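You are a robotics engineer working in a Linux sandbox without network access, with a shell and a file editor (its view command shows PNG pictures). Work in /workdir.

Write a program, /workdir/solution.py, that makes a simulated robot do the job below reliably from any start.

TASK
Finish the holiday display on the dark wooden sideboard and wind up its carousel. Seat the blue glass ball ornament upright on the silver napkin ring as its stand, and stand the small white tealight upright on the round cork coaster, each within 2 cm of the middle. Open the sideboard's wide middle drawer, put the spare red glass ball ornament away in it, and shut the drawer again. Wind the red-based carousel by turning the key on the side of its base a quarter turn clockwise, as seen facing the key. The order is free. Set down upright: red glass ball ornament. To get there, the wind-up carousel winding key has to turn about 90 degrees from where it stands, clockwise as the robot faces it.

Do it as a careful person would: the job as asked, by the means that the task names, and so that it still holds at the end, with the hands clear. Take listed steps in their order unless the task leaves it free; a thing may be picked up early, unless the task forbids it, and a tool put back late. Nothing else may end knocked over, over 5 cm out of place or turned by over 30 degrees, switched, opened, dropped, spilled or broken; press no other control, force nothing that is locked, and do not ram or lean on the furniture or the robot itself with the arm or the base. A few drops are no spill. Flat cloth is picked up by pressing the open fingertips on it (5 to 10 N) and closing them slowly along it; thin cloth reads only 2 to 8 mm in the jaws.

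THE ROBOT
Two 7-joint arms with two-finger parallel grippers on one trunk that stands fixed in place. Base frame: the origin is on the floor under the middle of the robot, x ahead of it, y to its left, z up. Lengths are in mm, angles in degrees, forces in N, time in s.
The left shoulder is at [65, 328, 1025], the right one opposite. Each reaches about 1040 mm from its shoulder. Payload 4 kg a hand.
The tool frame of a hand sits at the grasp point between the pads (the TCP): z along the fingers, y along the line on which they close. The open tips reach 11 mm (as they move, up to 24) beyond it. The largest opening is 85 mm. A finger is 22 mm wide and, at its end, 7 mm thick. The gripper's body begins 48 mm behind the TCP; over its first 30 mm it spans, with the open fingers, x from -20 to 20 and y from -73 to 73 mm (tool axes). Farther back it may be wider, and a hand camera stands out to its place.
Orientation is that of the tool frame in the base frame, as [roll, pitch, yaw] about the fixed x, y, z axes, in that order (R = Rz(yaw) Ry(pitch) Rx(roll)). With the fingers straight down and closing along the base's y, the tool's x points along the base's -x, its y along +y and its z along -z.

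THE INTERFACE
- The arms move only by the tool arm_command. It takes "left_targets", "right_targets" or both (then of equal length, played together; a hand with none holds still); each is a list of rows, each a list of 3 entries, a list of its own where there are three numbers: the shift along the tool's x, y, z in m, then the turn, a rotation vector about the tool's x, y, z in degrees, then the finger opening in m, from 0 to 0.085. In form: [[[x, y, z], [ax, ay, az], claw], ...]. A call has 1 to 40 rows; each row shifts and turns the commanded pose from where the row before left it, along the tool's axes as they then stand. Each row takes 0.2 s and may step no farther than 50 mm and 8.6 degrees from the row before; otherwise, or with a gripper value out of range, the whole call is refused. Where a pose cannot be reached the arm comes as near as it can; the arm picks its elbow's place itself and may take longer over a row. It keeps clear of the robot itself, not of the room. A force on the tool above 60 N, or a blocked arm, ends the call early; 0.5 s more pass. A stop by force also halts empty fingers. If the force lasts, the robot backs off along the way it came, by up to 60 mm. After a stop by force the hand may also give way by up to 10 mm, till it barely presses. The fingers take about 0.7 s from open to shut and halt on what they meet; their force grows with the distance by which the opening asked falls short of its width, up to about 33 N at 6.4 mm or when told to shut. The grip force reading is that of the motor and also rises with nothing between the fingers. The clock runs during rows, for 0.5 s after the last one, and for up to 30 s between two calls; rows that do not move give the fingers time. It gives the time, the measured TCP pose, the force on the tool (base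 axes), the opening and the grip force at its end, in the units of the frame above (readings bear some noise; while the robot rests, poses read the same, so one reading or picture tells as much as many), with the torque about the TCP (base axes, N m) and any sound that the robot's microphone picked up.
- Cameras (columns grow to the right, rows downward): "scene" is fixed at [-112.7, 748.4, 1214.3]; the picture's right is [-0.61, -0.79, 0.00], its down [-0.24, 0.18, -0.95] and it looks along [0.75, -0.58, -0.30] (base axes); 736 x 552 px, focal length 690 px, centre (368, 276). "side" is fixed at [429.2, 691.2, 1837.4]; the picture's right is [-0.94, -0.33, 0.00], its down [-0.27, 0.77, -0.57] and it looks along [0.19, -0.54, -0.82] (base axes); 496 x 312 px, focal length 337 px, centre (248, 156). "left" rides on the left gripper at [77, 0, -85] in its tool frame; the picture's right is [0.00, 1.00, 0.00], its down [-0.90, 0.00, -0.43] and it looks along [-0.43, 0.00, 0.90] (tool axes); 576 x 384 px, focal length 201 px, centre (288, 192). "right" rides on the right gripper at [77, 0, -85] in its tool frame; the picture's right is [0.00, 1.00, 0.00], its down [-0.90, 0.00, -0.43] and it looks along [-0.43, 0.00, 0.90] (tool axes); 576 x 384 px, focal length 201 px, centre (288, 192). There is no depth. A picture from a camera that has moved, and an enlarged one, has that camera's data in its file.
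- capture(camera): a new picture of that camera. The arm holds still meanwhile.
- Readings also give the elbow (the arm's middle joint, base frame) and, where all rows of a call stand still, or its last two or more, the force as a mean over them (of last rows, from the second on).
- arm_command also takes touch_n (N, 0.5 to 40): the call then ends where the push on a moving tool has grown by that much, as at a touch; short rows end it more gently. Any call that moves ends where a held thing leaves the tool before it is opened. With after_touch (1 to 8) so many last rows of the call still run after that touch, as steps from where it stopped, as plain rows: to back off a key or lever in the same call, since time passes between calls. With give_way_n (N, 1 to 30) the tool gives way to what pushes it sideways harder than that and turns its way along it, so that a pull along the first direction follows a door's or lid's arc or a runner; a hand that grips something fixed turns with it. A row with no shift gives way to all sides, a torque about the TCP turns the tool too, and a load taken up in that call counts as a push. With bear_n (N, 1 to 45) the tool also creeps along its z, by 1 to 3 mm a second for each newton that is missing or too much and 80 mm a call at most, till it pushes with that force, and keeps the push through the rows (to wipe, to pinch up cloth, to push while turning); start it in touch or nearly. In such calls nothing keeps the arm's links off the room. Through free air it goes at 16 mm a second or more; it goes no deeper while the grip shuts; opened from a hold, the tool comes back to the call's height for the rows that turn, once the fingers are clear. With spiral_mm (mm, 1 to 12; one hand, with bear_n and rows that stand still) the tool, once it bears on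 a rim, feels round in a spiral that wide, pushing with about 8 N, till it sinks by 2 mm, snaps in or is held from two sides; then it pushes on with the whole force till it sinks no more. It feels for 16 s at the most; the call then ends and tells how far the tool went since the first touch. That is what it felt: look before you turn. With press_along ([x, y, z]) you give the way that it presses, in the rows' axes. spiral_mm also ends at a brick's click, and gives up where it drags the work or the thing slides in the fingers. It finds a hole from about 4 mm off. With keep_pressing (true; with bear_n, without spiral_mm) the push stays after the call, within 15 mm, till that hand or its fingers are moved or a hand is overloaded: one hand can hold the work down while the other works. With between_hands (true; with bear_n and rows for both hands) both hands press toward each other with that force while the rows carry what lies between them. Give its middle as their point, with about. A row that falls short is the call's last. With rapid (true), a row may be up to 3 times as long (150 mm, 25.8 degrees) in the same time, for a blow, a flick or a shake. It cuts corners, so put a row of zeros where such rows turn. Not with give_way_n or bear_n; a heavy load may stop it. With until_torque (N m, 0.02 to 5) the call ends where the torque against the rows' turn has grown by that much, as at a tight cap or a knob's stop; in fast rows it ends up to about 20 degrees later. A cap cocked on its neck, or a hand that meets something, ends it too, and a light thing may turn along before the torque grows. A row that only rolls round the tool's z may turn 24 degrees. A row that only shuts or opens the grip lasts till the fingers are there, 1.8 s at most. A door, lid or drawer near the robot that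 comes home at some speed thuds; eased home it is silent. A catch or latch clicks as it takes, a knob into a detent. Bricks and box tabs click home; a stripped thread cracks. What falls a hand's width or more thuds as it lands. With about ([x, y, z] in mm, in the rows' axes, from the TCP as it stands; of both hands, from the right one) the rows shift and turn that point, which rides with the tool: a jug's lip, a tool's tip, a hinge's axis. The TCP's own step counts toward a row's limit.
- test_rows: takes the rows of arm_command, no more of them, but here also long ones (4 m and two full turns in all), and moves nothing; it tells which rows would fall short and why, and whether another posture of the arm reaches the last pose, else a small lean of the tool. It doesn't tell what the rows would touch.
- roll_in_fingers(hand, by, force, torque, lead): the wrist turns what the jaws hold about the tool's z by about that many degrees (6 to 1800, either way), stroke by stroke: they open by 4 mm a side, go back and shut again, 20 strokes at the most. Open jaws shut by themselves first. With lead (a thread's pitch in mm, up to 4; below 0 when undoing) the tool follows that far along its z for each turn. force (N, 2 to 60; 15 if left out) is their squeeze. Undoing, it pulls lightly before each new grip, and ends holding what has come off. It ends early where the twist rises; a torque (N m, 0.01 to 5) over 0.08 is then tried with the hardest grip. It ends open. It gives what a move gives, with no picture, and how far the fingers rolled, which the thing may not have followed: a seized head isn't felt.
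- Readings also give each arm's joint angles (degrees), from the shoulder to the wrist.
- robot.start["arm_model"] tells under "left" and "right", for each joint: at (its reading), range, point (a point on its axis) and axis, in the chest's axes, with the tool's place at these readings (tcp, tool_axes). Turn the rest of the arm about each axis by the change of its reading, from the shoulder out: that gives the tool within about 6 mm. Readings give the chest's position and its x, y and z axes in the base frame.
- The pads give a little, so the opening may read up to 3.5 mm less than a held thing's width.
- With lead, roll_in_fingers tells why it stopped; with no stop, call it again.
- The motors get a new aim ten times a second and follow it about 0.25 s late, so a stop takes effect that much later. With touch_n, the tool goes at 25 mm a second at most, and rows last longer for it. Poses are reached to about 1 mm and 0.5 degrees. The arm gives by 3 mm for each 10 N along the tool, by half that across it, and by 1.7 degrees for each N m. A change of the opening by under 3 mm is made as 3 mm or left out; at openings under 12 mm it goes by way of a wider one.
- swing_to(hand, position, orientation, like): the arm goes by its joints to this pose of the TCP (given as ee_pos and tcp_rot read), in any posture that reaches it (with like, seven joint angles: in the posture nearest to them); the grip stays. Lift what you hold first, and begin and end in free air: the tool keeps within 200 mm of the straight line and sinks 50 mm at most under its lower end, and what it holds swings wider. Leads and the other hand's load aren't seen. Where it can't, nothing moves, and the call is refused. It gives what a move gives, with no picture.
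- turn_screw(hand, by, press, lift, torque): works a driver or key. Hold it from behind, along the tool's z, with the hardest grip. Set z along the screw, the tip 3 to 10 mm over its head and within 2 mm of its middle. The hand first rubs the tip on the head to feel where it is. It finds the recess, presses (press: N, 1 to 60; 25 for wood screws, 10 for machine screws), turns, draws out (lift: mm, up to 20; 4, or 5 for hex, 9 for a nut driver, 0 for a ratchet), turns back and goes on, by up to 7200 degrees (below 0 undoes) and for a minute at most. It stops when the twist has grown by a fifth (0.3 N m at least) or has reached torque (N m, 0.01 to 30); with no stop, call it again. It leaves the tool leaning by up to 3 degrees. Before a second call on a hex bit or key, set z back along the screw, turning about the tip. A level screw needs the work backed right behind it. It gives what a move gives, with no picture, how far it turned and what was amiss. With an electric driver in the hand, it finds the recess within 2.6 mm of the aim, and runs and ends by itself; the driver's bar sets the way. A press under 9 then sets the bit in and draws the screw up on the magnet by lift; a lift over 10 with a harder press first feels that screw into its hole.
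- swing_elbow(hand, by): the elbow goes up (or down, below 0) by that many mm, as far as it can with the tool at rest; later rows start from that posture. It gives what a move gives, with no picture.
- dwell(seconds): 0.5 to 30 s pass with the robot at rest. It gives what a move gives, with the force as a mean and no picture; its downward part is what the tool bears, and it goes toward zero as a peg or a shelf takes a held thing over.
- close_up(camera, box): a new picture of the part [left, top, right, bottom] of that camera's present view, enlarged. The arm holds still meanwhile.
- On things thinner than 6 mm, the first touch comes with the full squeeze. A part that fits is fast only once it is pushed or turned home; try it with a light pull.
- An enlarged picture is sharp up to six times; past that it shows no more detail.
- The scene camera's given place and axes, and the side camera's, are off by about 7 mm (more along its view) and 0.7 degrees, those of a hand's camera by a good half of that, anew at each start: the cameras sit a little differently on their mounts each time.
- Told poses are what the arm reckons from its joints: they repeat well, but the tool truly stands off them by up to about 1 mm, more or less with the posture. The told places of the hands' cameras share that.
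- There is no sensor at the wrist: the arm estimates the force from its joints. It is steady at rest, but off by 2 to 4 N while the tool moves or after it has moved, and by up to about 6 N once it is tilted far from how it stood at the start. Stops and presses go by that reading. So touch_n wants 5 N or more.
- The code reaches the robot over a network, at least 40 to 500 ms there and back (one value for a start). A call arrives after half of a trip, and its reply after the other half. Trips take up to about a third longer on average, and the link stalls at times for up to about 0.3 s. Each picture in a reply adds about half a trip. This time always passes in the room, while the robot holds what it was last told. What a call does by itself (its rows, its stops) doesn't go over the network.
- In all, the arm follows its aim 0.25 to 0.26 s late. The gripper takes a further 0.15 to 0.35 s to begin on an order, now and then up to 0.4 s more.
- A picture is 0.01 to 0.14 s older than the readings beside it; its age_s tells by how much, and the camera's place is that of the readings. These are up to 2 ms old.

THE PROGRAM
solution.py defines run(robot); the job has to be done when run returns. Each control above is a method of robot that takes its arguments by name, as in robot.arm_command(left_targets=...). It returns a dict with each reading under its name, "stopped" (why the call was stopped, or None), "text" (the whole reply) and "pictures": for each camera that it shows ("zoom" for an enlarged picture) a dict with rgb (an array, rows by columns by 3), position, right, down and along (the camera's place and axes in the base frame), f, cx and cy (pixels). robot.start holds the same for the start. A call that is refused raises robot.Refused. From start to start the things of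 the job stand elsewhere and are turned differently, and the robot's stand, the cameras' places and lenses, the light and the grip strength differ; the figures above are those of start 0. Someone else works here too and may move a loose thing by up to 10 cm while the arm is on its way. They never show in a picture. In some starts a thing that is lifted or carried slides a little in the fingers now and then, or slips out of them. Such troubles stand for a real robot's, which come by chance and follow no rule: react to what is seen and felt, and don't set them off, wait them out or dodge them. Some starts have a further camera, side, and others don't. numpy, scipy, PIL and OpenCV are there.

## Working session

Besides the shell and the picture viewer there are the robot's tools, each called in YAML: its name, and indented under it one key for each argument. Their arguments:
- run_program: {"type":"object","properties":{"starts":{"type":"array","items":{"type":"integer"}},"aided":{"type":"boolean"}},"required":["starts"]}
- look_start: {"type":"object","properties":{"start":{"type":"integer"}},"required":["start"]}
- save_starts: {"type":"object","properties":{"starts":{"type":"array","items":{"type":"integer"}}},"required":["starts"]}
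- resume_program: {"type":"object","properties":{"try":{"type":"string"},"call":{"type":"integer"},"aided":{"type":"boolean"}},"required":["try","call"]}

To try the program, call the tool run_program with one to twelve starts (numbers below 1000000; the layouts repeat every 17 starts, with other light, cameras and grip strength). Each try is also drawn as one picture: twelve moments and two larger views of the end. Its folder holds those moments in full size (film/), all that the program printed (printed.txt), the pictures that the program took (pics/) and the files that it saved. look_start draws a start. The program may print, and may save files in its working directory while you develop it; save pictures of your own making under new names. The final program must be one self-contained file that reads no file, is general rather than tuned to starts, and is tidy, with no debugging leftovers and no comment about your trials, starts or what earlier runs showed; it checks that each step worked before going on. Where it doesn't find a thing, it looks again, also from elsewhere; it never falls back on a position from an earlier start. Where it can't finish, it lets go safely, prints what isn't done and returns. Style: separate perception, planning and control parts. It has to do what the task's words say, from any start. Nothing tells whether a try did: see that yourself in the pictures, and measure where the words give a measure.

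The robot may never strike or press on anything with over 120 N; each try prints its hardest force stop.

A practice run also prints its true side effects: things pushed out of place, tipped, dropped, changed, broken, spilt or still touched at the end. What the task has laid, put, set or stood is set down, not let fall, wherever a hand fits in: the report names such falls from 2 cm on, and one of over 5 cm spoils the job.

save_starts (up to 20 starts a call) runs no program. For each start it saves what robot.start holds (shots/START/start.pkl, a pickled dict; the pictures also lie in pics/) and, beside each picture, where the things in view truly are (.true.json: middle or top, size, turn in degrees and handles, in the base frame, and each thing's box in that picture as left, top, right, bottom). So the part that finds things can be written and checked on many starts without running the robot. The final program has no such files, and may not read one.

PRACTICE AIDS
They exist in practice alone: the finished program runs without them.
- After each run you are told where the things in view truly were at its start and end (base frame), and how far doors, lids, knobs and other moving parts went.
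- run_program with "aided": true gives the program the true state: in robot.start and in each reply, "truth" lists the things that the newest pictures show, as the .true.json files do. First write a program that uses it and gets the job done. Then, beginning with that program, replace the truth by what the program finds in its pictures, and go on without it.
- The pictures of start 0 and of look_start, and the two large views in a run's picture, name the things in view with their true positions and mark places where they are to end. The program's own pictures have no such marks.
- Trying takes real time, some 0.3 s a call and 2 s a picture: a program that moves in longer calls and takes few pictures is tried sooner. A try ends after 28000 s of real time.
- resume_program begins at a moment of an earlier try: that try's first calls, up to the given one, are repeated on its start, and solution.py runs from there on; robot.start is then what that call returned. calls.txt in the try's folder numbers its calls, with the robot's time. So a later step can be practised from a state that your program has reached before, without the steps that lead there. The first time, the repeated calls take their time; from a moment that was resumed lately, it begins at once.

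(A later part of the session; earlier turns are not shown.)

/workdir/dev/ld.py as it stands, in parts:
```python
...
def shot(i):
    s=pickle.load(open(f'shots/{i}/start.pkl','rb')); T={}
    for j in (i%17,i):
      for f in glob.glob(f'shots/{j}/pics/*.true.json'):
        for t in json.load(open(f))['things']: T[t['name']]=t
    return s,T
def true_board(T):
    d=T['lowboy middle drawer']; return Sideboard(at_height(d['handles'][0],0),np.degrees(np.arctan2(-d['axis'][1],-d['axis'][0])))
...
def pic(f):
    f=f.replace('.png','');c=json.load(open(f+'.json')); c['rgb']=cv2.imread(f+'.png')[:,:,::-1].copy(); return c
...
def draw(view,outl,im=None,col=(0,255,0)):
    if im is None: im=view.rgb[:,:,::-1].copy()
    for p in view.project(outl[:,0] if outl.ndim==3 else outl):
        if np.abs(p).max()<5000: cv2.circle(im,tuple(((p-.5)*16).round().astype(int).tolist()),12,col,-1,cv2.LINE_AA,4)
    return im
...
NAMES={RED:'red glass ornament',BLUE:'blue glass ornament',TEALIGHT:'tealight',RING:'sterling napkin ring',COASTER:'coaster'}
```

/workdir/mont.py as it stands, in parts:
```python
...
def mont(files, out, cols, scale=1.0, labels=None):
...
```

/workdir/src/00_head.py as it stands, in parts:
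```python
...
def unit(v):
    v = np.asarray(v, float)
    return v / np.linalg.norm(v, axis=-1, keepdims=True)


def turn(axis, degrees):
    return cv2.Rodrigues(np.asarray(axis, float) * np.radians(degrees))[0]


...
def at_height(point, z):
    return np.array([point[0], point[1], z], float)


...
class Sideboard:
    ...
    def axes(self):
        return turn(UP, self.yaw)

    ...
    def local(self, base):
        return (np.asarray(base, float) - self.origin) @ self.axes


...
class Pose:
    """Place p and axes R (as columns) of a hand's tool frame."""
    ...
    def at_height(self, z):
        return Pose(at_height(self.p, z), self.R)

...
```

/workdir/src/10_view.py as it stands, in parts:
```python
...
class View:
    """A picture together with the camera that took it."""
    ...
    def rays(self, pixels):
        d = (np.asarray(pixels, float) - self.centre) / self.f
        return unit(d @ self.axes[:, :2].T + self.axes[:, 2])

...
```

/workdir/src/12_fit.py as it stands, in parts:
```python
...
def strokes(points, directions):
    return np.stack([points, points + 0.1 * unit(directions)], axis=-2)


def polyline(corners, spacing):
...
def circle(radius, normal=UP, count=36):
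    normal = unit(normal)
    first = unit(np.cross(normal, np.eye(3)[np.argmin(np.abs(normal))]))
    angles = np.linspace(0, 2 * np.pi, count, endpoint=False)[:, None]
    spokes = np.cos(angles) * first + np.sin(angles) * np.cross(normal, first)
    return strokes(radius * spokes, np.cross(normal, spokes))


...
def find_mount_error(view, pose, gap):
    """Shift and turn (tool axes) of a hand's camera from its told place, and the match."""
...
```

```bash
cd /workdir && cat dev/x3.py dev/x4.py dev/t_det.py
```

```text
def run(robot):
    L=Arm(robot,'left'); R=Arm(robot,'right')
    H=hand(0,50); g=50; piv=np.array([706,-120,892.]); r=12.3
    corner=H@np.array([-11,g/2,20.5])
    def K(u,w): return piv+[0,-u,w]-corner
    R.grip(g)
    swing(R,[560,-200,1150],hand(0,30))
    swing(R,K(12,60),H)
    R.go(K(12,15),H,step=10)
    zoom(R,piv,50)
    for ths in ([5,10,15],[20,25,30,35],[40,45,50,55],[60,65,70,75],[80,85,90]):
        way=[]
        for th in ths:
            ph=np.radians(np.interp(th,[15,80],[0,90])); t=np.radians(th)
            way.append((K(16*np.cos(t)+r*np.sin(ph)-np.interp(th,[0,15],[4,0]),-16*np.sin(t)+r*np.cos(ph)-np.interp(th,[80,90],[0,3])),H))
        R.send(R.rows(way,step=2.5))
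        print(th,truth(zoom(R,piv,50))['wind-up carousel winding key']['now'])
    R.send(R.rows([(K(25,-17),H),(K(25,60),H)],step=10))
    swing(R,[400,-400,1250],hand(0,30))
    # drawer
    swing(L,[560,300,1100],hand(0,40))
    L.grip(35)
    H=hand(-35,70,-90); bar=np.array([685,375,754.]); p=bar-H[:,2]*14
    print('camera side',H[:,0])
    swing(L,p-H[:,2]*70+[-30,0,150],H)
    swing(L,p-H[:,2]*60,H)
    zoom(L,bar,50)
    L.go(p,H,step=10,touch_n=8)
    L.grip(0)
    zoom(L,bar,50)
    for d in(10,50,100,150,220): L.go(p-[d,0,0],H,step=8)
    L.grip(35)
    L.go(p-[220,0,0]-H[:,2]*30,H,step=10)
    L.go(p-[220,0,-200]-H[:,2]*30,H,step=30)
    swing(L,[560,375,1050],hand(0,30))
    robot.capture(camera='left'); robot.capture(camera='scene')
    swing(L,[560,300,1050],hand(0,30))
    robot.capture(camera='left')
    # red
    L.grip(76)
    H=hand(-20,45); c=np.array([845,207,886.])
    swing(L,c-H[:,2]*80,H); zoom(L,c,50)
    L.go(c,H,step=10,touch_n=8); zoom(L,c,50)
    for g in(63,59,56): L.grip(g)
    zoom(L,c,50)
    L.go(c+[0,0,40],H,step=10); zoom(L,c+[0,0,20],60,'scene')
    H=hand(-80,45); d=np.array([590,330,926.])
    L.go(d,H,step=20,turn=5)
    L.go(d-[0,0,170],H,step=10,touch_n=8)
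    robot.capture(camera='left')
    L.go(d-[0,0,230],H,step=1.6,touch_n=5)
    L.grip(76)
    print(truth(robot.capture(camera='left')).get('red glass ornament'))
    L.go(d,H,step=20)
    print(truth(robot.capture(camera='left')).get('red glass ornament'))
import io, contextlib, json
def run(robot):
    with contextlib.redirect_stdout(io.StringIO()): go(robot)
def go(robot):
    A={h:Arm(robot,h) for h in('left','right')}; K={h:Kin(robot.start,h) for h in A}
    seen={}; log=[]
    def note(r,tag,h):
        for t in r['truth']: seen[t['name']+(str(t['centre']) if 'tree' in t['name'] else '')]=t
        if tag: log.append(dict(tag=tag,hand=h,pose=[x.tolist() for x in A[h].pose()],gap=A[h].last[h+'_finger_gap'],truth=r['truth']))
    note(robot.start,None,None)
    d=seen['lowboy middle drawer']; o=np.array(d['handles'][0])*[1,1,0]; yaw=np.degrees(np.arctan2(-d['axis'][1],-d['axis'][0])); B=Rot.from_euler('z',yaw,degrees=True).as_matrix()
    def view(h,t,dist,ang,pmin):
        y=np.degrees(np.arctan2(*(t-K[h].S)[1::-1]))
        for pitch in range(pmin,70,5):
            for yy in (yaw,(yaw+y)/2,y):
                H=hand(yy,pitch); p=t-H@(np.array([77,0,-85])+dist*np.array([-np.sin(np.radians(ang)),0,np.cos(np.radians(ang))]))
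                if np.linalg.norm(p-309.5*H[:,2]-K[h].S)<700: return p,H
    for h,y in(('left',0),('right',-280)):
        a=A[h]; t=o+B@[140,y,860]; p,H=view(h,t,360,10,15)
        swing(a,p,H)
        note(robot.close_up(camera=h,box=[153,180,423,360]),'fingers',h)
        note(robot.capture(camera=h),'wide',h)
        note(zoom(a,o+B@[140,0,860],160),'half',h); note(zoom(a,o+B@[140,-280,860],160),'half',h)
        a.go(p+B@[-25,35,0],H); note(robot.capture(camera=h),'wide2',h)
        for n in(('tealight','red glass ornament') if h=='left' else ('sterling napkin ring','blue glass ornament')):
            t=np.array(seen[n]['centre']); v=view(h,t,220,22,35)
            if v is None: continue
            a.go(*v); note(zoom(a,t,55),n,h)
        a.go(p*[1,1,0]+[-200,150 if h=='left' else -50,1220],H)
    json.dump(dict(seen=seen,log=log),open('log.json','w'))
from ld import *
R={};ims=[];tt=0
for i,S,L in calibrated():
    b=true_board(S); pts=[]
    for n,e in enumerate(L):
        v=e['view']; T={t['name']:t for t in e['truth']}
        if e['tag']=='wide':
            t=time.time(); pts.append(find_standing_points(v,L[n+3]['view'])); ts=time.time()-t
        if e['tag'] in('fingers','wide2'): continue
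        for k in KINDS:
            tag=e['tag']
            if tag not in('wide','half'):
                if tag!=NAMES[k]: continue
                tag='close'
            G=b.base(lattice(np.arange(10,330,2),np.arange(-470,250,2),[TOP+k.level])[:,:,0])
            t=time.time(); F=search(v,k,G,2); r=R.setdefault((k.name,tag),dict(t=[],f=[0],e=[],T=[])); r['T'].append(time.time()-t)
            c=at_height(T.get(NAMES[k],S[NAMES[k]])['centre'],TOP+k.level)
            r['f']+=[f.score for f in F if flat_distance(f.place,c)>8]
            if v.sees(c+circle(k.radius)[:,0]).all():
                g=[f for f in F if flat_distance(f.place,c)<=8]; r['t'].append(g[0].score if g else 0)
                if g: r['e'].append((g[0].place-c)[:2])
    im=np.zeros((480,1100),np.uint8); Q=b.local(np.concatenate(pts)); Q=Q[np.argsort(Q[:,2])]
    for q in Q:
        if 0<q[0]<479 and -650<q[1]<449: cv2.circle(im,(int(450-q[1]),int(480-q[0])),1,int(q[2]-TOP+50),-1)
    im=cv2.applyColorMap(im,cv2.COLORMAP_TURBO)
    for t in S.values():
        if 'size' in t:
            q=b.local(t['centre']); w,h=t['size'][0]/2,t['size'][1]/2; cv2.rectangle(im,(int(450-q[1]-w),int(480-q[0]-h)),(int(450-q[1]+w),int(480-q[0]+h)),(255,255,255))
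    ims.append(im)
for k,r in sorted(R.items()): print(k,'true',np.sort(np.array(r['t'])*100)[:4].round(),round(np.median(r['t']),2),'false',np.sort(np.array(r['f'])*100)[-3:].round(),'err',np.mean(r['e'],0),np.abs(r['e']).max(0),round(np.mean(r['T']),2))
print(ts); mont(ims,'tmp/a.png',3,.5)
```

```bash
cd /workdir && cat mont.py; python3 mont.py tmp/a.png 3 0.9 runs/003_start0/pics/0{34,38,40,43,45,48}_*.png; python3 mont.py tmp/b.png 3 0.9 runs/004_start0/pics/0{30,33,47,50,54,56,61,68,71}_*.png; ls runs/004_start0/pics | grep png | tr '\n' ' '; cat runs/004_start0/printed.txt | cut -c1-220
```

```text
import cv2, numpy as np, sys
def mont(files, out, cols, scale=1.0, labels=None):
    ims=[cv2.imread(f) if isinstance(f,str) else f for f in files]
    ims=[cv2.resize(i,None,fx=scale,fy=scale,interpolation=cv2.INTER_AREA if scale<1 else cv2.INTER_CUBIC) for i in ims]
    h=max(i.shape[0] for i in ims); w=max(i.shape[1] for i in ims)
    rows=(len(ims)+cols-1)//cols
    M=np.zeros((rows*h,cols*w,3),np.uint8)
    for k,i in enumerate(ims):
        i=i.copy()
        l=labels[k] if labels else (files[k][-32:] if isinstance(files[k],str) else str(k))
        cv2.putText(i,l,(3,14),0,0.45,(0,0,0),3);cv2.putText(i,l,(3,14),0,0.45,(0,255,255),1)
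        M[k//cols*h:k//cols*h+i.shape[0],k%cols*w:k%cols*w+i.shape[1]]=i
    cv2.imwrite(out,M)
if __name__=='__main__':
    mont(sys.argv[4:],sys.argv[1],int(sys.argv[2]),float(sys.argv[3]))
000_left.png 000_right.png 000_scene.png 000_side.png 007_zoom.png 009_zoom.png 011_zoom.png 014_zoom.png 016_zoom.png 018_zoom.png 030_zoom.png 033_zoom.png 047_left.png 048_scene.png 050_left.png 054_zoom.png 056_zoom.png 061_zoom.png 063_zoom.png 068_left.png 071_left.png 073_left.png  right t 1.2 [362.2, -103.1, 1187.7] [180.0, 0.1, 179.9] F [-0.1, 0.3, 0.1] gap 50.4 0.1 q [35, 10, -3, 70, 0, 100, 143] stop None {}
want [ 21.   8.   0.  87.  12.  58. -25.]
swing right t 10.4 [560.1, -199.9, 1150.2] [179.8, -30.1, 0.3] F [-0.3, 1.4, -1.5] gap 50.4 0.1 q [21, 8, 0, 87, 12, 58, -24] stop None {}
want [ 29.  32.   0. 100. -95. -22.  76.]
swing right t 16.5 [697.5, -106.9, 973.8] [-179.9, -50.2, -0.1] F [0.6, 2.3, 0.8] gap 50.4 0.0 q [29, 32, 0, 100, -94, -22, 75] stop None {}
 right t 18.1 [697.1, -106.6, 928.4] [-180.0, -49.5, -0.1] F [0.6, 1.8, -1.0] gap 50.4 0.2 q [30, 36, 1, 102, -80, -21, 60] stop None {}
 right t 19.7 [697.4, -110.8, 921.9] [180.0, -50.2, -0.1] F [0.1, 2.4, 1.2] gap 50.4 0.1 q [29, 37, 1, 103, -74, -22, 53] stop None {}
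15 15.9
 right t 21.3 [697.6, -113.5, 915.1] [-180.0, -50.2, 0.4] F [0.1, 2.8, 0.5] gap 50.4 0.3 q [28, 38, 0, 104, -70, -22, 50] stop None {}
35 36.9
 right t 22.9 [697.2, -114.7, 907.9] [179.9, -50.2, 0.0] F [0.5, 1.9, -0.9] gap 50.4 0.1 q [28, 38, -1, 104, -69, -24, 48] stop None {}
55 54.1
 right t 24.7 [697.1, -111.3, 898.5] [-179.7, -49.8, -0.2] F [1.2, 1.0, -0.3] gap 50.4 0.3 q [28, 40, -1, 104, -68, -24, 47] stop None {}
75 78.7
 right t 26.1 [697.9, -106.9, 895.1] [179.6, -49.6, 0.1] F [2.0, 0.9, -1.1] gap 50.4 0.3 q [29, 40, 0, 103, -70, -24, 48] stop None {}
90 92.8
 right t 28.8 [696.8, -120.2, 974.1] [-179.9, -50.4, 0.1] F [-0.5, 1.3, -1.9] gap 50.4 0.1 q [30, 31, 4, 102, -92, -19, 73] stop None {}
want [-21. -14.   0.  89. -10.  78.  20.]
swing right t 34.5 [399.6, -400.3, 1250.8] [-179.9, -30.1, 0.0] F [-0.8, 0.3, -0.5] gap 50.4 0.0 q [-19, -14, 1, 89, -10, 78, 20] stop None {}
want [  6.   1.   0. 109.   7.  30. -11.]
swing left t 43.4 [559.8, 299.9, 1099.8] [-179.6, -40.0, -0.5] F [1.2, 1.0, -0.2] gap 85.2 0.0 q [26, 0, 20, 110, 7, 30, -9] stop None {}
 left t 44.9 [560.1, 299.5, 1099.8] [-179.6, -40.0, -0.1] F [1.6, 0.8, -0.3] gap 35.6 0.0 q [26, 1, 20, 110, 7, 30, -11] stop None {}
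camera side [ 5.73576436e-01  8.19152044e-01 -2.77555756e-16]
want [-41.  43.   0. 118. -96.  67.  69.]
swing left t 50.8 [590.3, 420.3, 933.5] [109.9, -0.2, 54.9] F [0.7, 3.7, -0.1] gap 35.6 0.0 q [-41, 42, 1, 118, -96, 67, 70] stop None {}
want [-37.  66.   0. 109.  74. -68. -96.]
swing left t 60.8 [628.5, 414.6, 779.3] [110.0, -0.1, 55.1] F [0.8, 1.9, 1.6] gap 35.6 0.1 q [-39, 66, -2, 108, 75, -66, -95] stop None {}
 left t 64.2 [667.8, 385.9, 761.1] [110.0, -0.1, 55.0] F [-2.0, 1.1, 1.4] gap 35.6 0.2 q [-34, 69, -4, 104, 70, -64, -96] stop stopped in row 6 (left hand): the force on the tool changed by as much as was asked; the comm
 left t 65.6 [668.3, 387.9, 760.4] [109.6, 0.6, 55.3] F [0.9, 3.5, 0.4] gap 9.2 32.5 q [-35, 69, -5, 104, 70, -64, -96] stop None {}
 left t 66.5 [666.6, 387.6, 760.6] [109.8, 0.0, 55.6] F [6.2, 9.4, 0.3] gap 9.6 32.7 q [-35, 69, -5, 104, 70, -64, -95] stop None {}
 left t 68.3 [624.0, 387.5, 760.5] [109.9, -0.2, 55.4] F [4.5, 14.4, 2.8] gap 9.6 33.0 q [-37, 68, -4, 111, 70, -67, -89] stop None {}
 left t 70.3 [574.5, 387.5, 760.8] [110.0, -0.2, 55.5] F [1.5, 18.8, 4.5] gap 9.6 33.0 q [-40, 69, -2, 118, 72, -70, -82] stop None {}
 left t 72.4 [525.5, 387.4, 760.5] [109.8, -0.6, 55.3] F [5.1, 26.1, 9.5] gap 9.6 32.9 q [-44, 70, 1, 125, 74, -74, -75] stop None {}
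 left t 74.8 [453.1, 385.6, 760.9] [109.7, -0.6, 55.2] F [5.4, 30.1, 13.4] gap 9.2 33.1 q [-51, 73, 5, 132, 81, -78, -64] stop None {}
 left t 76.0 [449.9, 367.5, 754.6] [110.7, 0.3, 52.7] F [0.3, 1.6, 0.1] gap 35.6 0.1 q [-49, 73, 5, 133, 81, -76, -64] stop None {}
 left t 77.4 [430.6, 398.7, 768.9] [110.3, 0.3, 55.0] F [0.9, 2.4, -0.2] gap 35.6 0.2 q [-54, 71, 8, 133, 86, -78, -66] stop None {}
 left t 79.4 [430.5, 398.7, 969.5] [110.1, -0.1, 55.1] F [1.0, 0.2, 0.0] gap 35.6 0.0 q [-53, 31, 10, 140, 99, -76, -99] stop None {}
want [ -7.   8.   0. 105.  -6.  37.  11.]
swing left t 88.2 [560.2, 374.8, 1050.1] [179.9, -30.1, 0.1] F [0.3, 1.2, -0.8] gap 35.6 0.0 q [-10, 8, -3, 105, -6, 37, 11] stop None {}
want [  5.   8.   0. 105.   4.  37.  -8.]
swing left t 90.3 [559.6, 299.7, 1050.5] [-179.7, -29.7, -0.1] F [1.0, 1.3, 0.8] gap 35.6 0.0 q [2, 8, -4, 105, 6, 38, -9] stop None {}
 left t 92.0 [559.3, 299.8, 1050.3] [179.9, -30.1, 0.1] F [1.3, 0.7, -0.7] gap 75.6 0.0 q [1, 8, -4, 105, 5, 37, -8] stop None {}
want [  3.  40.   0.  86. -49.  16.  60.]
swing left t 96.2 [792.4, 226.5, 942.3] [-179.8, -45.0, -20.1] F [1.4, 0.8, 0.4] gap 75.6 0.1 q [3, 40, 0, 86, -49, 16, 60] stop None {}
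 left t 100.2 [843.9, 206.7, 886.1] [-179.8, -45.0, -20.1] F [1.7, 1.8, 0.5] gap 75.6 0.1 q [5, 51, 0, 75, -48, 15, 58] stop None {}
 left t 101.4 [844.1, 206.9, 886.3] [179.7, -44.9, -19.8] F [0.2, 1.3, 1.0] gap 63.6 0.1 q [5, 51, 0, 75, -48, 15, 58] stop None {}
 left t 102.5 [844.1, 206.9, 886.2] [179.7, -44.9, -19.8] F [0.2, 1.3, 1.0] gap 59.6 0.1 q [5, 51, 0, 75, -48, 15, 58] stop None {}
 left t 103.8 [844.0, 206.9, 886.4] [179.7, -44.9, -19.8] F [0.1, 1.3, 1.2] gap 59.2 10.3 q [5, 51, 0, 75, -48, 15, 58] stop None {}
 left t 105.3 [845.1, 206.7, 926.5] [-179.7, -45.1, -20.3] F [1.1, 1.4, 0.6] gap 59.2 10.6 q [8, 48, 6, 74, -46, 20, 53] stop None {}
 left t 109.1 [589.0, 329.9, 925.9] [-179.9, -45.0, -80.0] F [0.6, 0.2, -0.2] gap 59.2 10.7 q [-37, 45, -23, 84, -31, 65, 116] stop None {}
 left t 116.5 [590.7, 329.4, 754.4] [179.2, -45.2, -79.4] F [2.0, 1.5, 2.1] gap 59.2 11.4 q [-36, 63, -22, 86, -31, 50, 127] stop None {}
 left t 118.5 [590.6, 329.3, 749.6] [179.5, -45.3, -79.6] F [-0.2, -0.2, 2.8] gap 59.2 11.2 q [-37, 64, -23, 86, -31, 50, 128] stop stopped in row 6 (left hand): the force on the tool changed by as much as was asked; the
 left t 119.8 [590.8, 329.2, 749.4] [179.4, -45.3, -79.6] F [1.8, 0.6, 0.4] gap 76.0 0.0 q [-36, 64, -23, 86, -31, 50, 128] stop None {}
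{'name': 'red glass ornament', 'centre': [587.0, 328.0, 756.0], 'size': [60.0, 60.0, 65.0], 'yaw': 115.0, 'tilt': 5, 'foot_top_z': [720.0, 792.0]}
 left t 122.3 [589.3, 329.4, 925.5] [180.0, -44.8, -80.0] F [0.9, 1.0, 0.0] gap 76.0 0.0 q [-38, 45, -24, 84, -30, 65, 115] stop None {}
{'name': 'red glass ornament', 'centre': [587.0, 328.0, 756.0], 'size': [60.0, 60.0, 65.0], 'yaw': 115.0, 'tilt': 5, 'foot_top_z': [721.0, 792.0]}
```

View /workdir/start0/pics/000_scene.png

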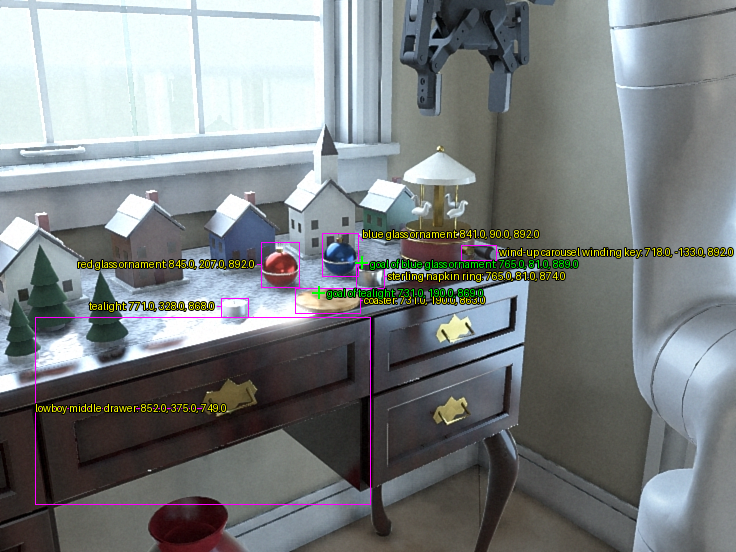

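View /workdir/tmp/a.png

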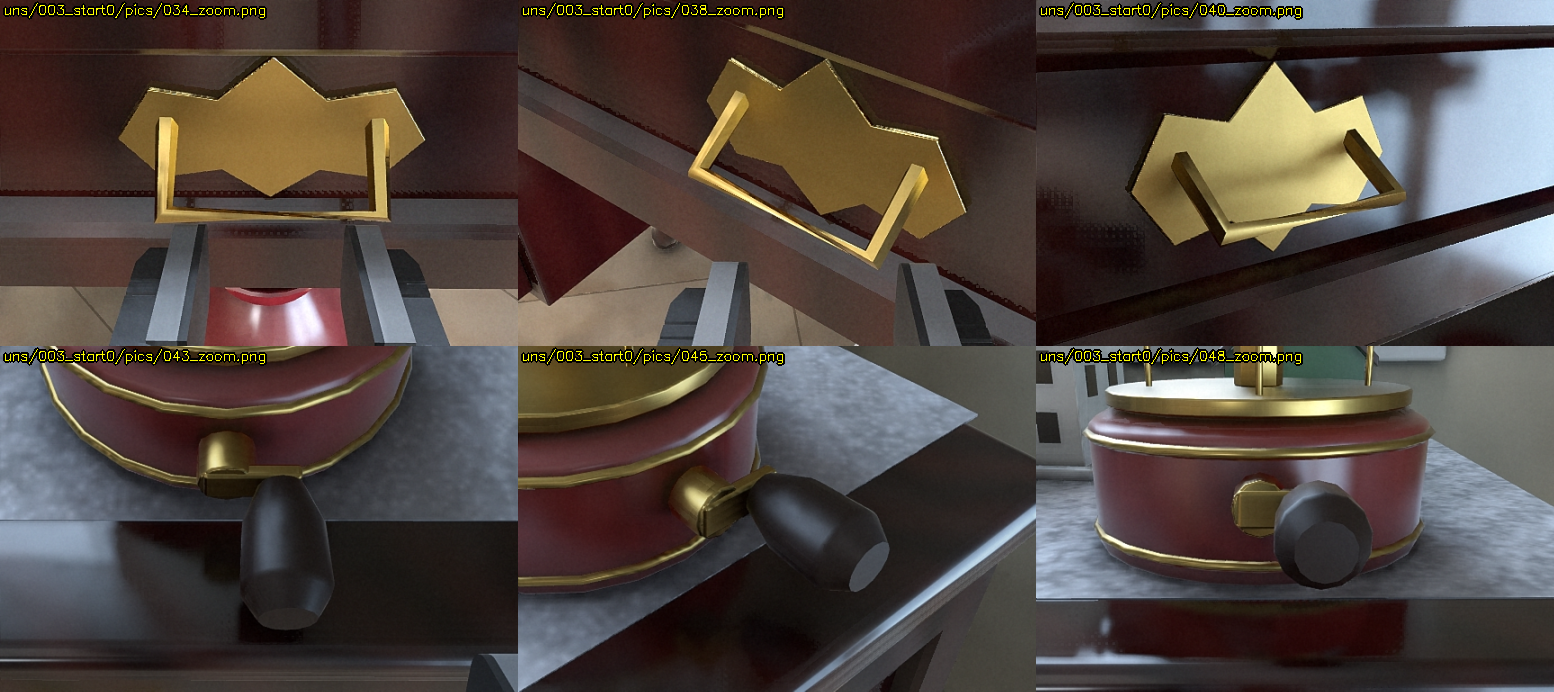

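View /workdir/tmp/b.png

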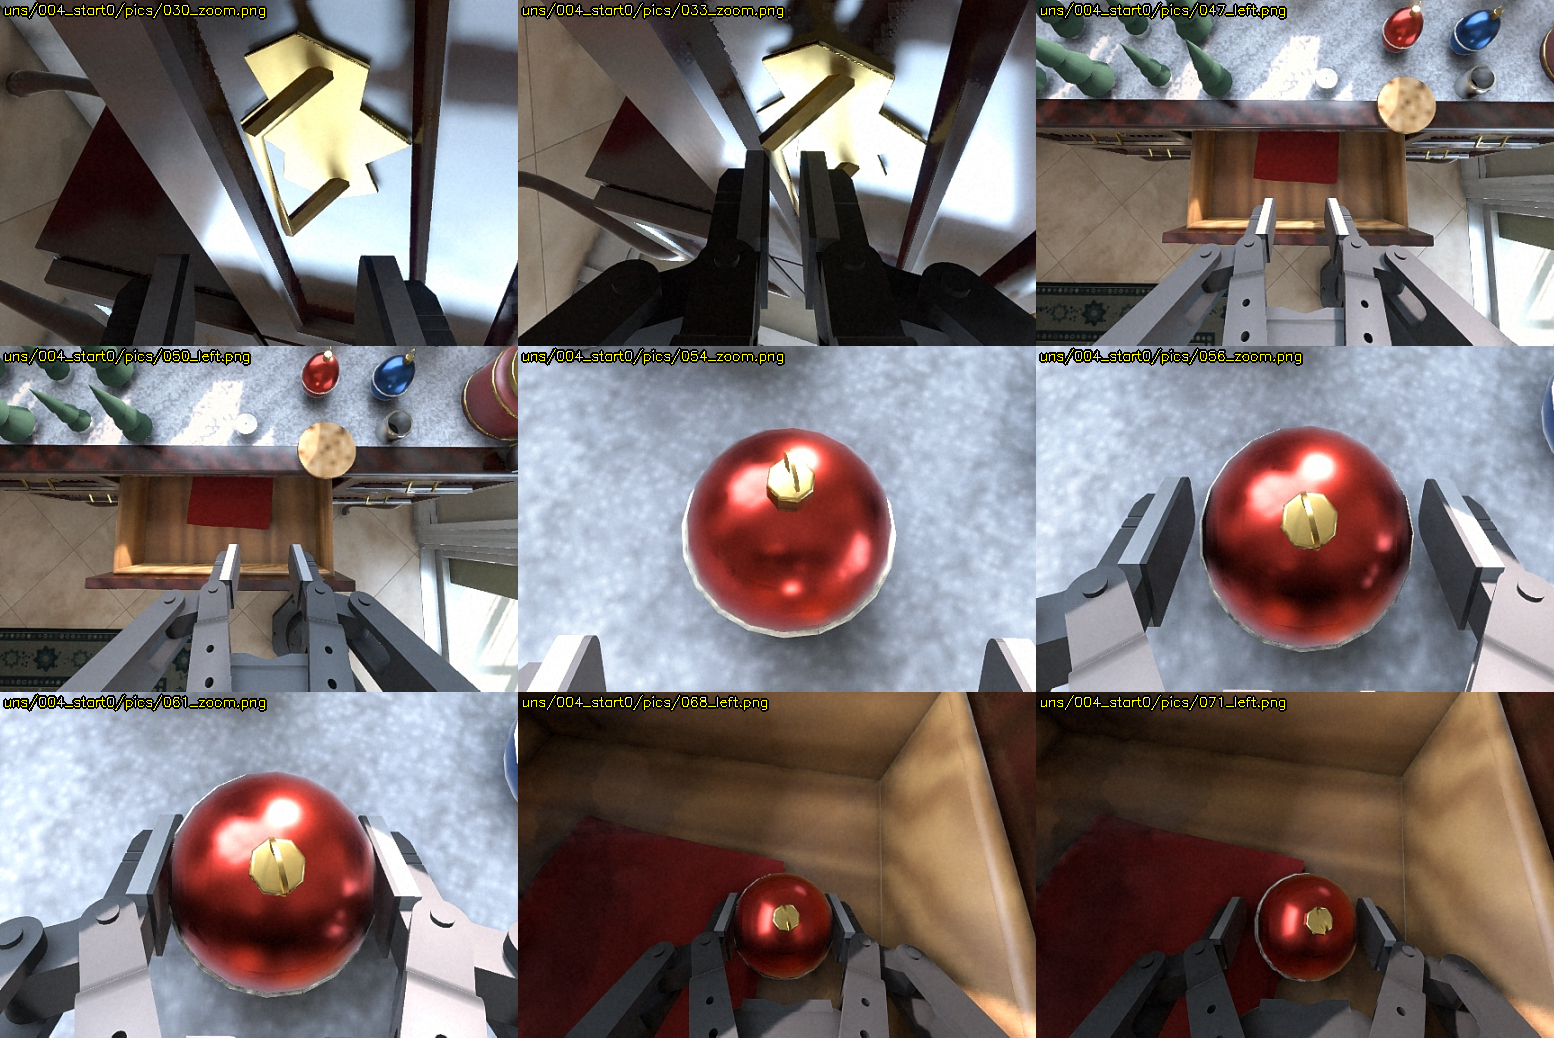

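```bash
cd /workdir && cat > dev/t_lay.py <<'E'
from ld import *
for i in range(17):
    s,T=shot(i); b=true_board(T)
    print(i,b.origin[:2],round(b.yaw),' '.join(f"{k.name[:4]}{b.local(T[n]['centre'])[:2].round().astype(int)}" for k,n in NAMES.items() if n in T), 'key',b.local(T['wind-up carousel winding key']['centre']).round() if 'wind-up carousel winding key' in T else None, list(s['pictures']))
s,T=shot(0)
for n,t in T.items(): print(t)
E
python3 dev/t_lay.py; ls runs/004_start0; cat runs/004_start0/pics/050_left.true.json 2>/dev/null | head -c 1500; python3 mont.py tmp/a.png 3 0.9 runs/004_start0/pics/0{07,09,11,14,16,18}_*.png
```

```text
0 [685. 375.] 0 red [ 160 -168] blue[ 156 -285] teal[ 86 -47] napk[  80 -294] coas[  46 -185] key [  33. -508.  892.] ['scene', 'right', 'left', 'side']
1 [685. 275.] 0 red [189 -57] blue[ 178 -269] teal[157  54] napk[  74 -310] coas[  57 -165] key [  33. -508.  892.] ['scene', 'right', 'left', 'side']
2 [735. 275.] 0 red [ 210 -162] blue[ 230 -293] teal[143 -20] napk[  85 -362] coas[  69 -223] key [  33. -508.  892.] ['scene', 'right', 'left', 'side']
3 [685. 375.] 0 red [190 -47] blue[ 210 -304] teal[75 90] napk[  95 -327] coas[ 110 -173] key [  33. -508.  892.] ['scene', 'right', 'left', 'side']
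4 [635. 275.] 0 red [ 234 -241] blue[ 144 -347] teal[147 -99] napk[  55 -356] coas[  85 -223] key [  33. -508.  892.] ['scene', 'right', 'left', 'side']
5 [685. 275.] 0 red [171  54] blue[ 234 -220] teal[ 66 145] napk[  77 -284] coas[  86 -171] key [  33. -508.  892.] ['scene', 'right', 'left', 'side']
6 [635. 325.] 0 red [212 -20] blue[ 210 -255] teal[ 106 -106] napk[  97 -325] coas[  52 -212] key [  33. -508.  892.] ['scene', 'right', 'left', 'side']
7 [735. 275.] 0 red [109  52] blue[ 150 -305] teal[ 152 -133] napk[  67 -341] coas[  60 -185] key [  33. -508.  892.] ['scene', 'right', 'left', 'side']
8 [635. 325.] 0 red [129 -33] blue[  60 -282] teal[267  16] napk[ 132 -321] coas[  85 -165] key [  33. -508.  892.] ['scene', 'right', 'left', 'side']
9 [ 750. -219.] -45 red [117 -16] blue[ 168 -250] teal[110  59] napk[  79 -281] coas[  45 -185] key [  33. -508.  892.] ['scene', 'right', 'left', 'side']
10 [685. 375.] 0 red [50  2] blue[ 221 -252] teal[120 -21] napk[  91 -309] coas[  72 -165] key [  33. -508.  892.] ['scene', 'right', 'left', 'side']
11 [735. 275.] 0 red [165 -27] blue[244 -44] teal[ 228 -203] napk[ 109 -283] coas[  61 -152] key [  33. -508.  892.] ['scene', 'right', 'left', 'side']
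12 [685. 275.] 0 red [166 -40] blue[ 171 -310] teal[ 152 -160] napk[  74 -331] coas[  53 -185] key [  33. -508.  892.] ['scene', 'right', 'left', 'side']
13 [635. 325.] 0 red [173  20] blue[218 -79] teal[ 59 -88] napk[ 224 -285] coas[  95 -197] key [  33. -508.  892.] ['scene', 'right', 'left', 'side']
14 [635. 325.] 0 red [155   4] blue[ 203 -215] teal[  47 -114] napk[ 212 -306] coas[  85 -238] key [  33. -508.  892.] ['scene', 'right', 'left', 'side']
15 [685. 275.] 0 red [ 212 -110] blue[ 229 -280] teal[132 -66] napk[  85 -349] coas[  60 -218] key [  33. -508.  892.] ['scene', 'right', 'left', 'side']
16 [685. 275.] 0 red [211 -97] blue[ 173 -268] teal[78 14] napk[  49 -304] coas[  63 -130] key [  33. -508.  892.] ['scene', 'right', 'left', 'side']
{'name': 'lowboy middle drawer', 'centre': [852.0, 375.0, 749.0], 'handles': [[685.0, 375.0, 754.0]], 'moves': 'slides', 'axis': [-1.0, 0.0, 0.0], 'now': 0.0, 'shut_open': [0.0, 320.0], 'box': [245, 226, 419, 256]}
{'name': 'blue glass ornament', 'centre': [841.0, 90.0, 892.0], 'size': [60.0, 60.0, 65.0], 'yaw': 180.0, 'tilt': 0, 'foot_top_z': [860.0, 925.0], 'box': [219, 295, 241, 323]}
{'name': 'sterling napkin ring', 'centre': [765.0, 81.0, 874.0], 'size': [48.0, 42.0, 28.0], 'yaw': 177.0, 'tilt': 0, 'foot_top_z': [860.0, 888.0], 'box': [215, 274, 235, 294]}
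{'name': 'tealight', 'centre': [771.0, 328.0, 868.0], 'size': [38.0, 38.0, 17.0], 'yaw': 111.0, 'tilt': 0, 'foot_top_z': [860.0, 877.0], 'box': [308, 277, 322, 292]}
{'name': 'coaster', 'centre': [731.0, 190.0, 863.0], 'size': [100.0, 100.0, 6.0], 'yaw': 180.0, 'tilt': 0, 'foot_top_z': [860.0, 866.0], 'box': [246, 257, 283, 286]}
{'name': 'red glass ornament', 'centre': [845.0, 207.0, 892.0], 'size': [60.0, 60.0, 65.0], 'yaw': 175.0, 'tilt': 0, 'foot_top_z': [860.0, 925.0], 'box': [260, 296, 282, 322]}
{'name': 'wind-up carousel winding key', 'centre': [718.0, -133.0, 892.0], 'handles': [[710.0, -136.0, 892.0]], 'moves': 'turns', 'axis': [1.0, 0.0, 0.0], 'pivot': [750.0, -120.0, 892.0], 'now': 0.1, 'shut_open': [0.0, 360.0], 'box': [128, 266, 150, 287]}
calls.txt
film
film.png
pics
printed.txt
solution.py
```

View /workdir/tmp/a.png

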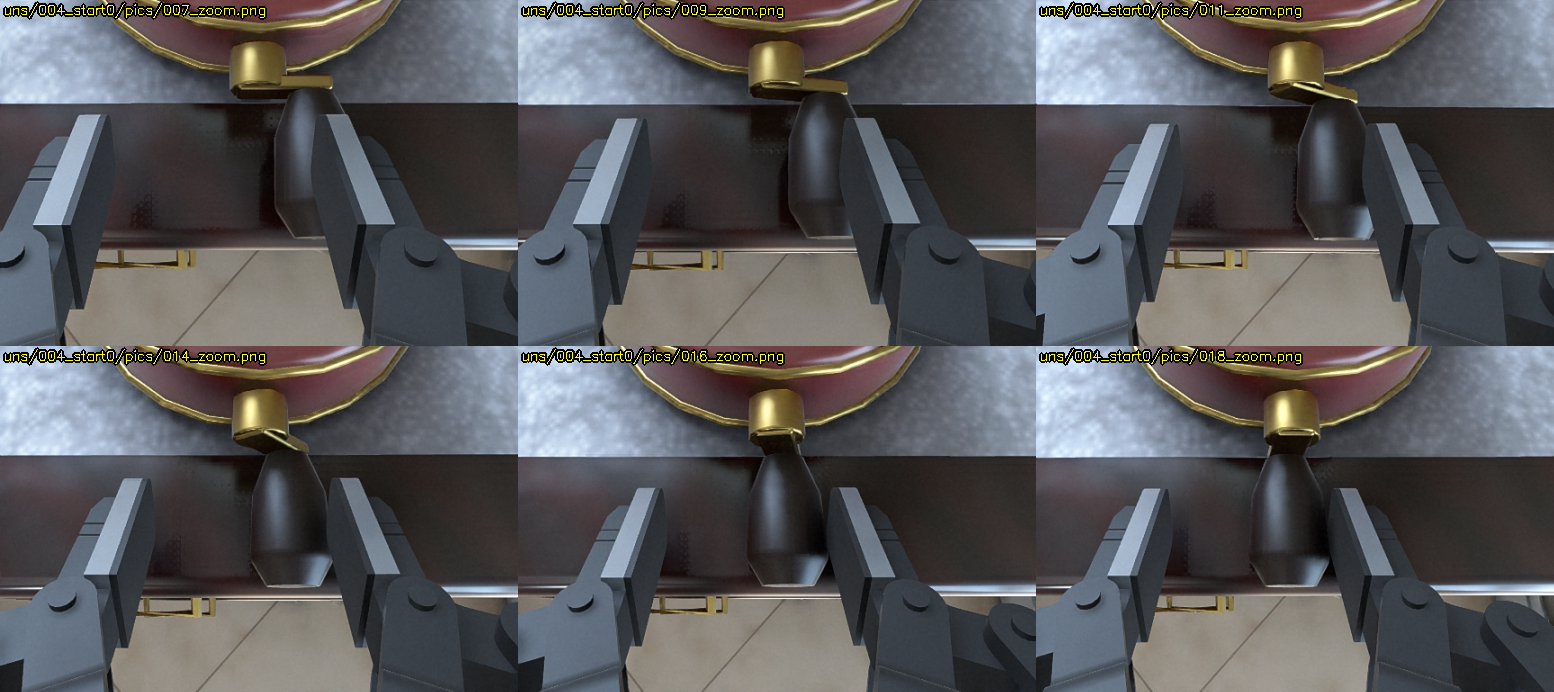

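```bash
cd /workdir && grep -n "close_up\|capture" runs/003_start0/calls.txt | cut -c1-150; cat > dev/t_crank.py <<'E'
from ld import *
s,T=shot(0)
def pose_of(r,h): return Pose(np.array(r[h+'_ee_pos']),Rotation.from_euler('xyz',r[h+'_tcp_rot'],degrees=True).as_matrix())
ERR={}
for h in('left','right'):
    p=dict(s['pictures'][h]); v0=View(p)
    p['rgb']=cv2.resize(p['rgb'],None,fx=2,fy=2,interpolation=cv2.INTER_CUBIC); p['f']*=2;p['cx']*=2;p['cy']*=2
    P=pose_of(s,h); x,sc=find_mount_error(View(p),P,85.2); print(h,x,sc); ERR[h]=(x,P.R.T@v0.axes)
def V(f,h):
    v=View(pic(f)); x,M=ERR[h]; R=v.axes@M.T; v.position+=R@x[:3]; v.axes=R@turn(x[3:],1)@R.T@v.axes; return v
def tri(obs):
    A=0;b=0
    for v,uv in obs:
        d=v.rays(uv); M=np.eye(3)-np.outer(d,d); A=A+M; b=b+M@v.position
    return np.linalg.solve(A,b)
KV=[V(f'runs/003_start0/pics/0{n}_zoom','right') for n in(43,45,48)]+[V(f'runs/004_start0/pics/0{n}_zoom','right') for n in('07','14','18')]
PV=[V(f'runs/003_start0/pics/0{n}_zoom',h) for n,h in((34,'left'),(38,'left'),(40,'left'))]+[V('runs/004_start0/pics/030_zoom','left')]
if __name__=='__main__':
    for v in KV+PV: print(v.position,v.f)
E
python3 dev/t_crank.py
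```

```text
2:2 8.8 s capture
3:3 8.9 s close_up
5:5 18.3 s capture
9:9 21.1 s capture
10:10 21.2 s close_up
11:11 21.4 s close_up
12:12 21.8 s close_up
14:14 24.9 s capture
16:16 28.4 s close_up
18:18 32.3 s close_up
20:20 33.7 s close_up
22:22 35.3 s close_up
24:24 36.7 s close_up
25:25 36.8 s capture
28:28 42.0 s capture
29:29 42.2 s close_up
30:30 42.4 s close_up
32:32 44.1 s close_up
34:34 47.6 s close_up
36:36 50.1 s close_up
38:38 52.2 s close_up
40:40 55.5 s close_up
left [ 4.  -2.4 -0.6  0.5 -0.  -0.1] 0.8161371361334467
right [ 1.9  0.2  2.8 -0.1  0.1  0.2] 0.8319320800330946
[ 626.9 -119.5 1061.1] 753.5
[ 622.1  -18.7 1020.8] 760.6
[ 548.3 -120.1  939.2] 684.1
[ 686.3 -107.2 1041. ] 560.4
[ 685.1 -114.8 1020.7] 488.5
[ 686.6 -106.9 1007.9] 442.8
[588.8 377.4 880.1] 660.5
[588.9 297.2 874.4] 719.5
[572.7 469.8 802.2] 647.9
[609.1 527.  806.6] 673.1
```

```bash
cd /workdir && cat > dev/t_crank2.py <<'E'
from t_crank import *
def lathe(eye,start,axis,profile,n=8):
    parts=[]
    for (a,r),(b,s) in itertools.pairwise(profile):
        e=eye-(start+a*axis); along=e@axis; out=e-along*axis; d=np.linalg.norm(out); out/=d
        c=np.clip((r+(s-r)/(b-a)*along)/d,-1,1)
        for side in(1,-1):
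            sp=c*out+side*np.sqrt(1-c*c)*np.cross(axis,out); A=start+a*axis+r*sp;B=start+b*axis+s*sp
            parts.append(strokes(A+(np.arange(n)[:,None]+.5)/n*(B-A),B-A))
    return np.concatenate(parts)
X=np.array([1.,0,0])
def model(p,eye,th):
    cx,cy,r1,z1,r2,z2,hr,h0,h1,k0,kr0,k1,kr1,k2,kr2,k3,kr3,pz,ky=p
    C=np.array([cx,cy,TOP]); piv=np.array([820,ky,TOP+pz]); kn=piv+16*np.array([0,-np.cos(np.radians(th)),-np.sin(np.radians(th))])
    c=circle(1,UP,90); m=(c[:,0]@unit(at_height(eye-[820,-120,0],0))>.55)
    return np.concatenate([circle(r1,UP,90)[m]+C+z1*UP,circle(r2,UP,90)[m]+C+z2*UP,lathe(eye,piv,-X,[(h0,hr),(h1,hr)]),circle(hr,X,20)+piv-h1*X,lathe(eye,kn,-X,[(k0,kr0),(k1,kr1),(k2,kr2),(k3,kr3)]),circle(kr3,X,20)+kn-k3*X])
p=np.array([820,-120,71,45,71,9,8.5,71,82,87,7,104,12,120,12.3,130,7.5,32,-120.])
TH=[0,0,0,0,54,93]
if __name__=='__main__':
  mont([draw(v,model(p,v.position,t)) for v,t in zip(KV,TH)],'tmp/a.png',3,1)
  half=[(0,27),(14,13.5),(32.3,16),(43,-1),(30,-16),(15,-14),(0,-27)]
  pl=np.concatenate([polyline([(685+21.5,375+s*y,763+z) for y,z in half],2) for s in(1,-1)]+[polyline([(706,375+29,765),(685,375+29,754),(685,375-29,754),(706,375-29,765)],2)])
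  mont([draw(v,pl) for v in PV],'tmp/b.png',2,1)
E
python3 dev/t_crank2.py >/dev/null
```

```text
(no output)
```

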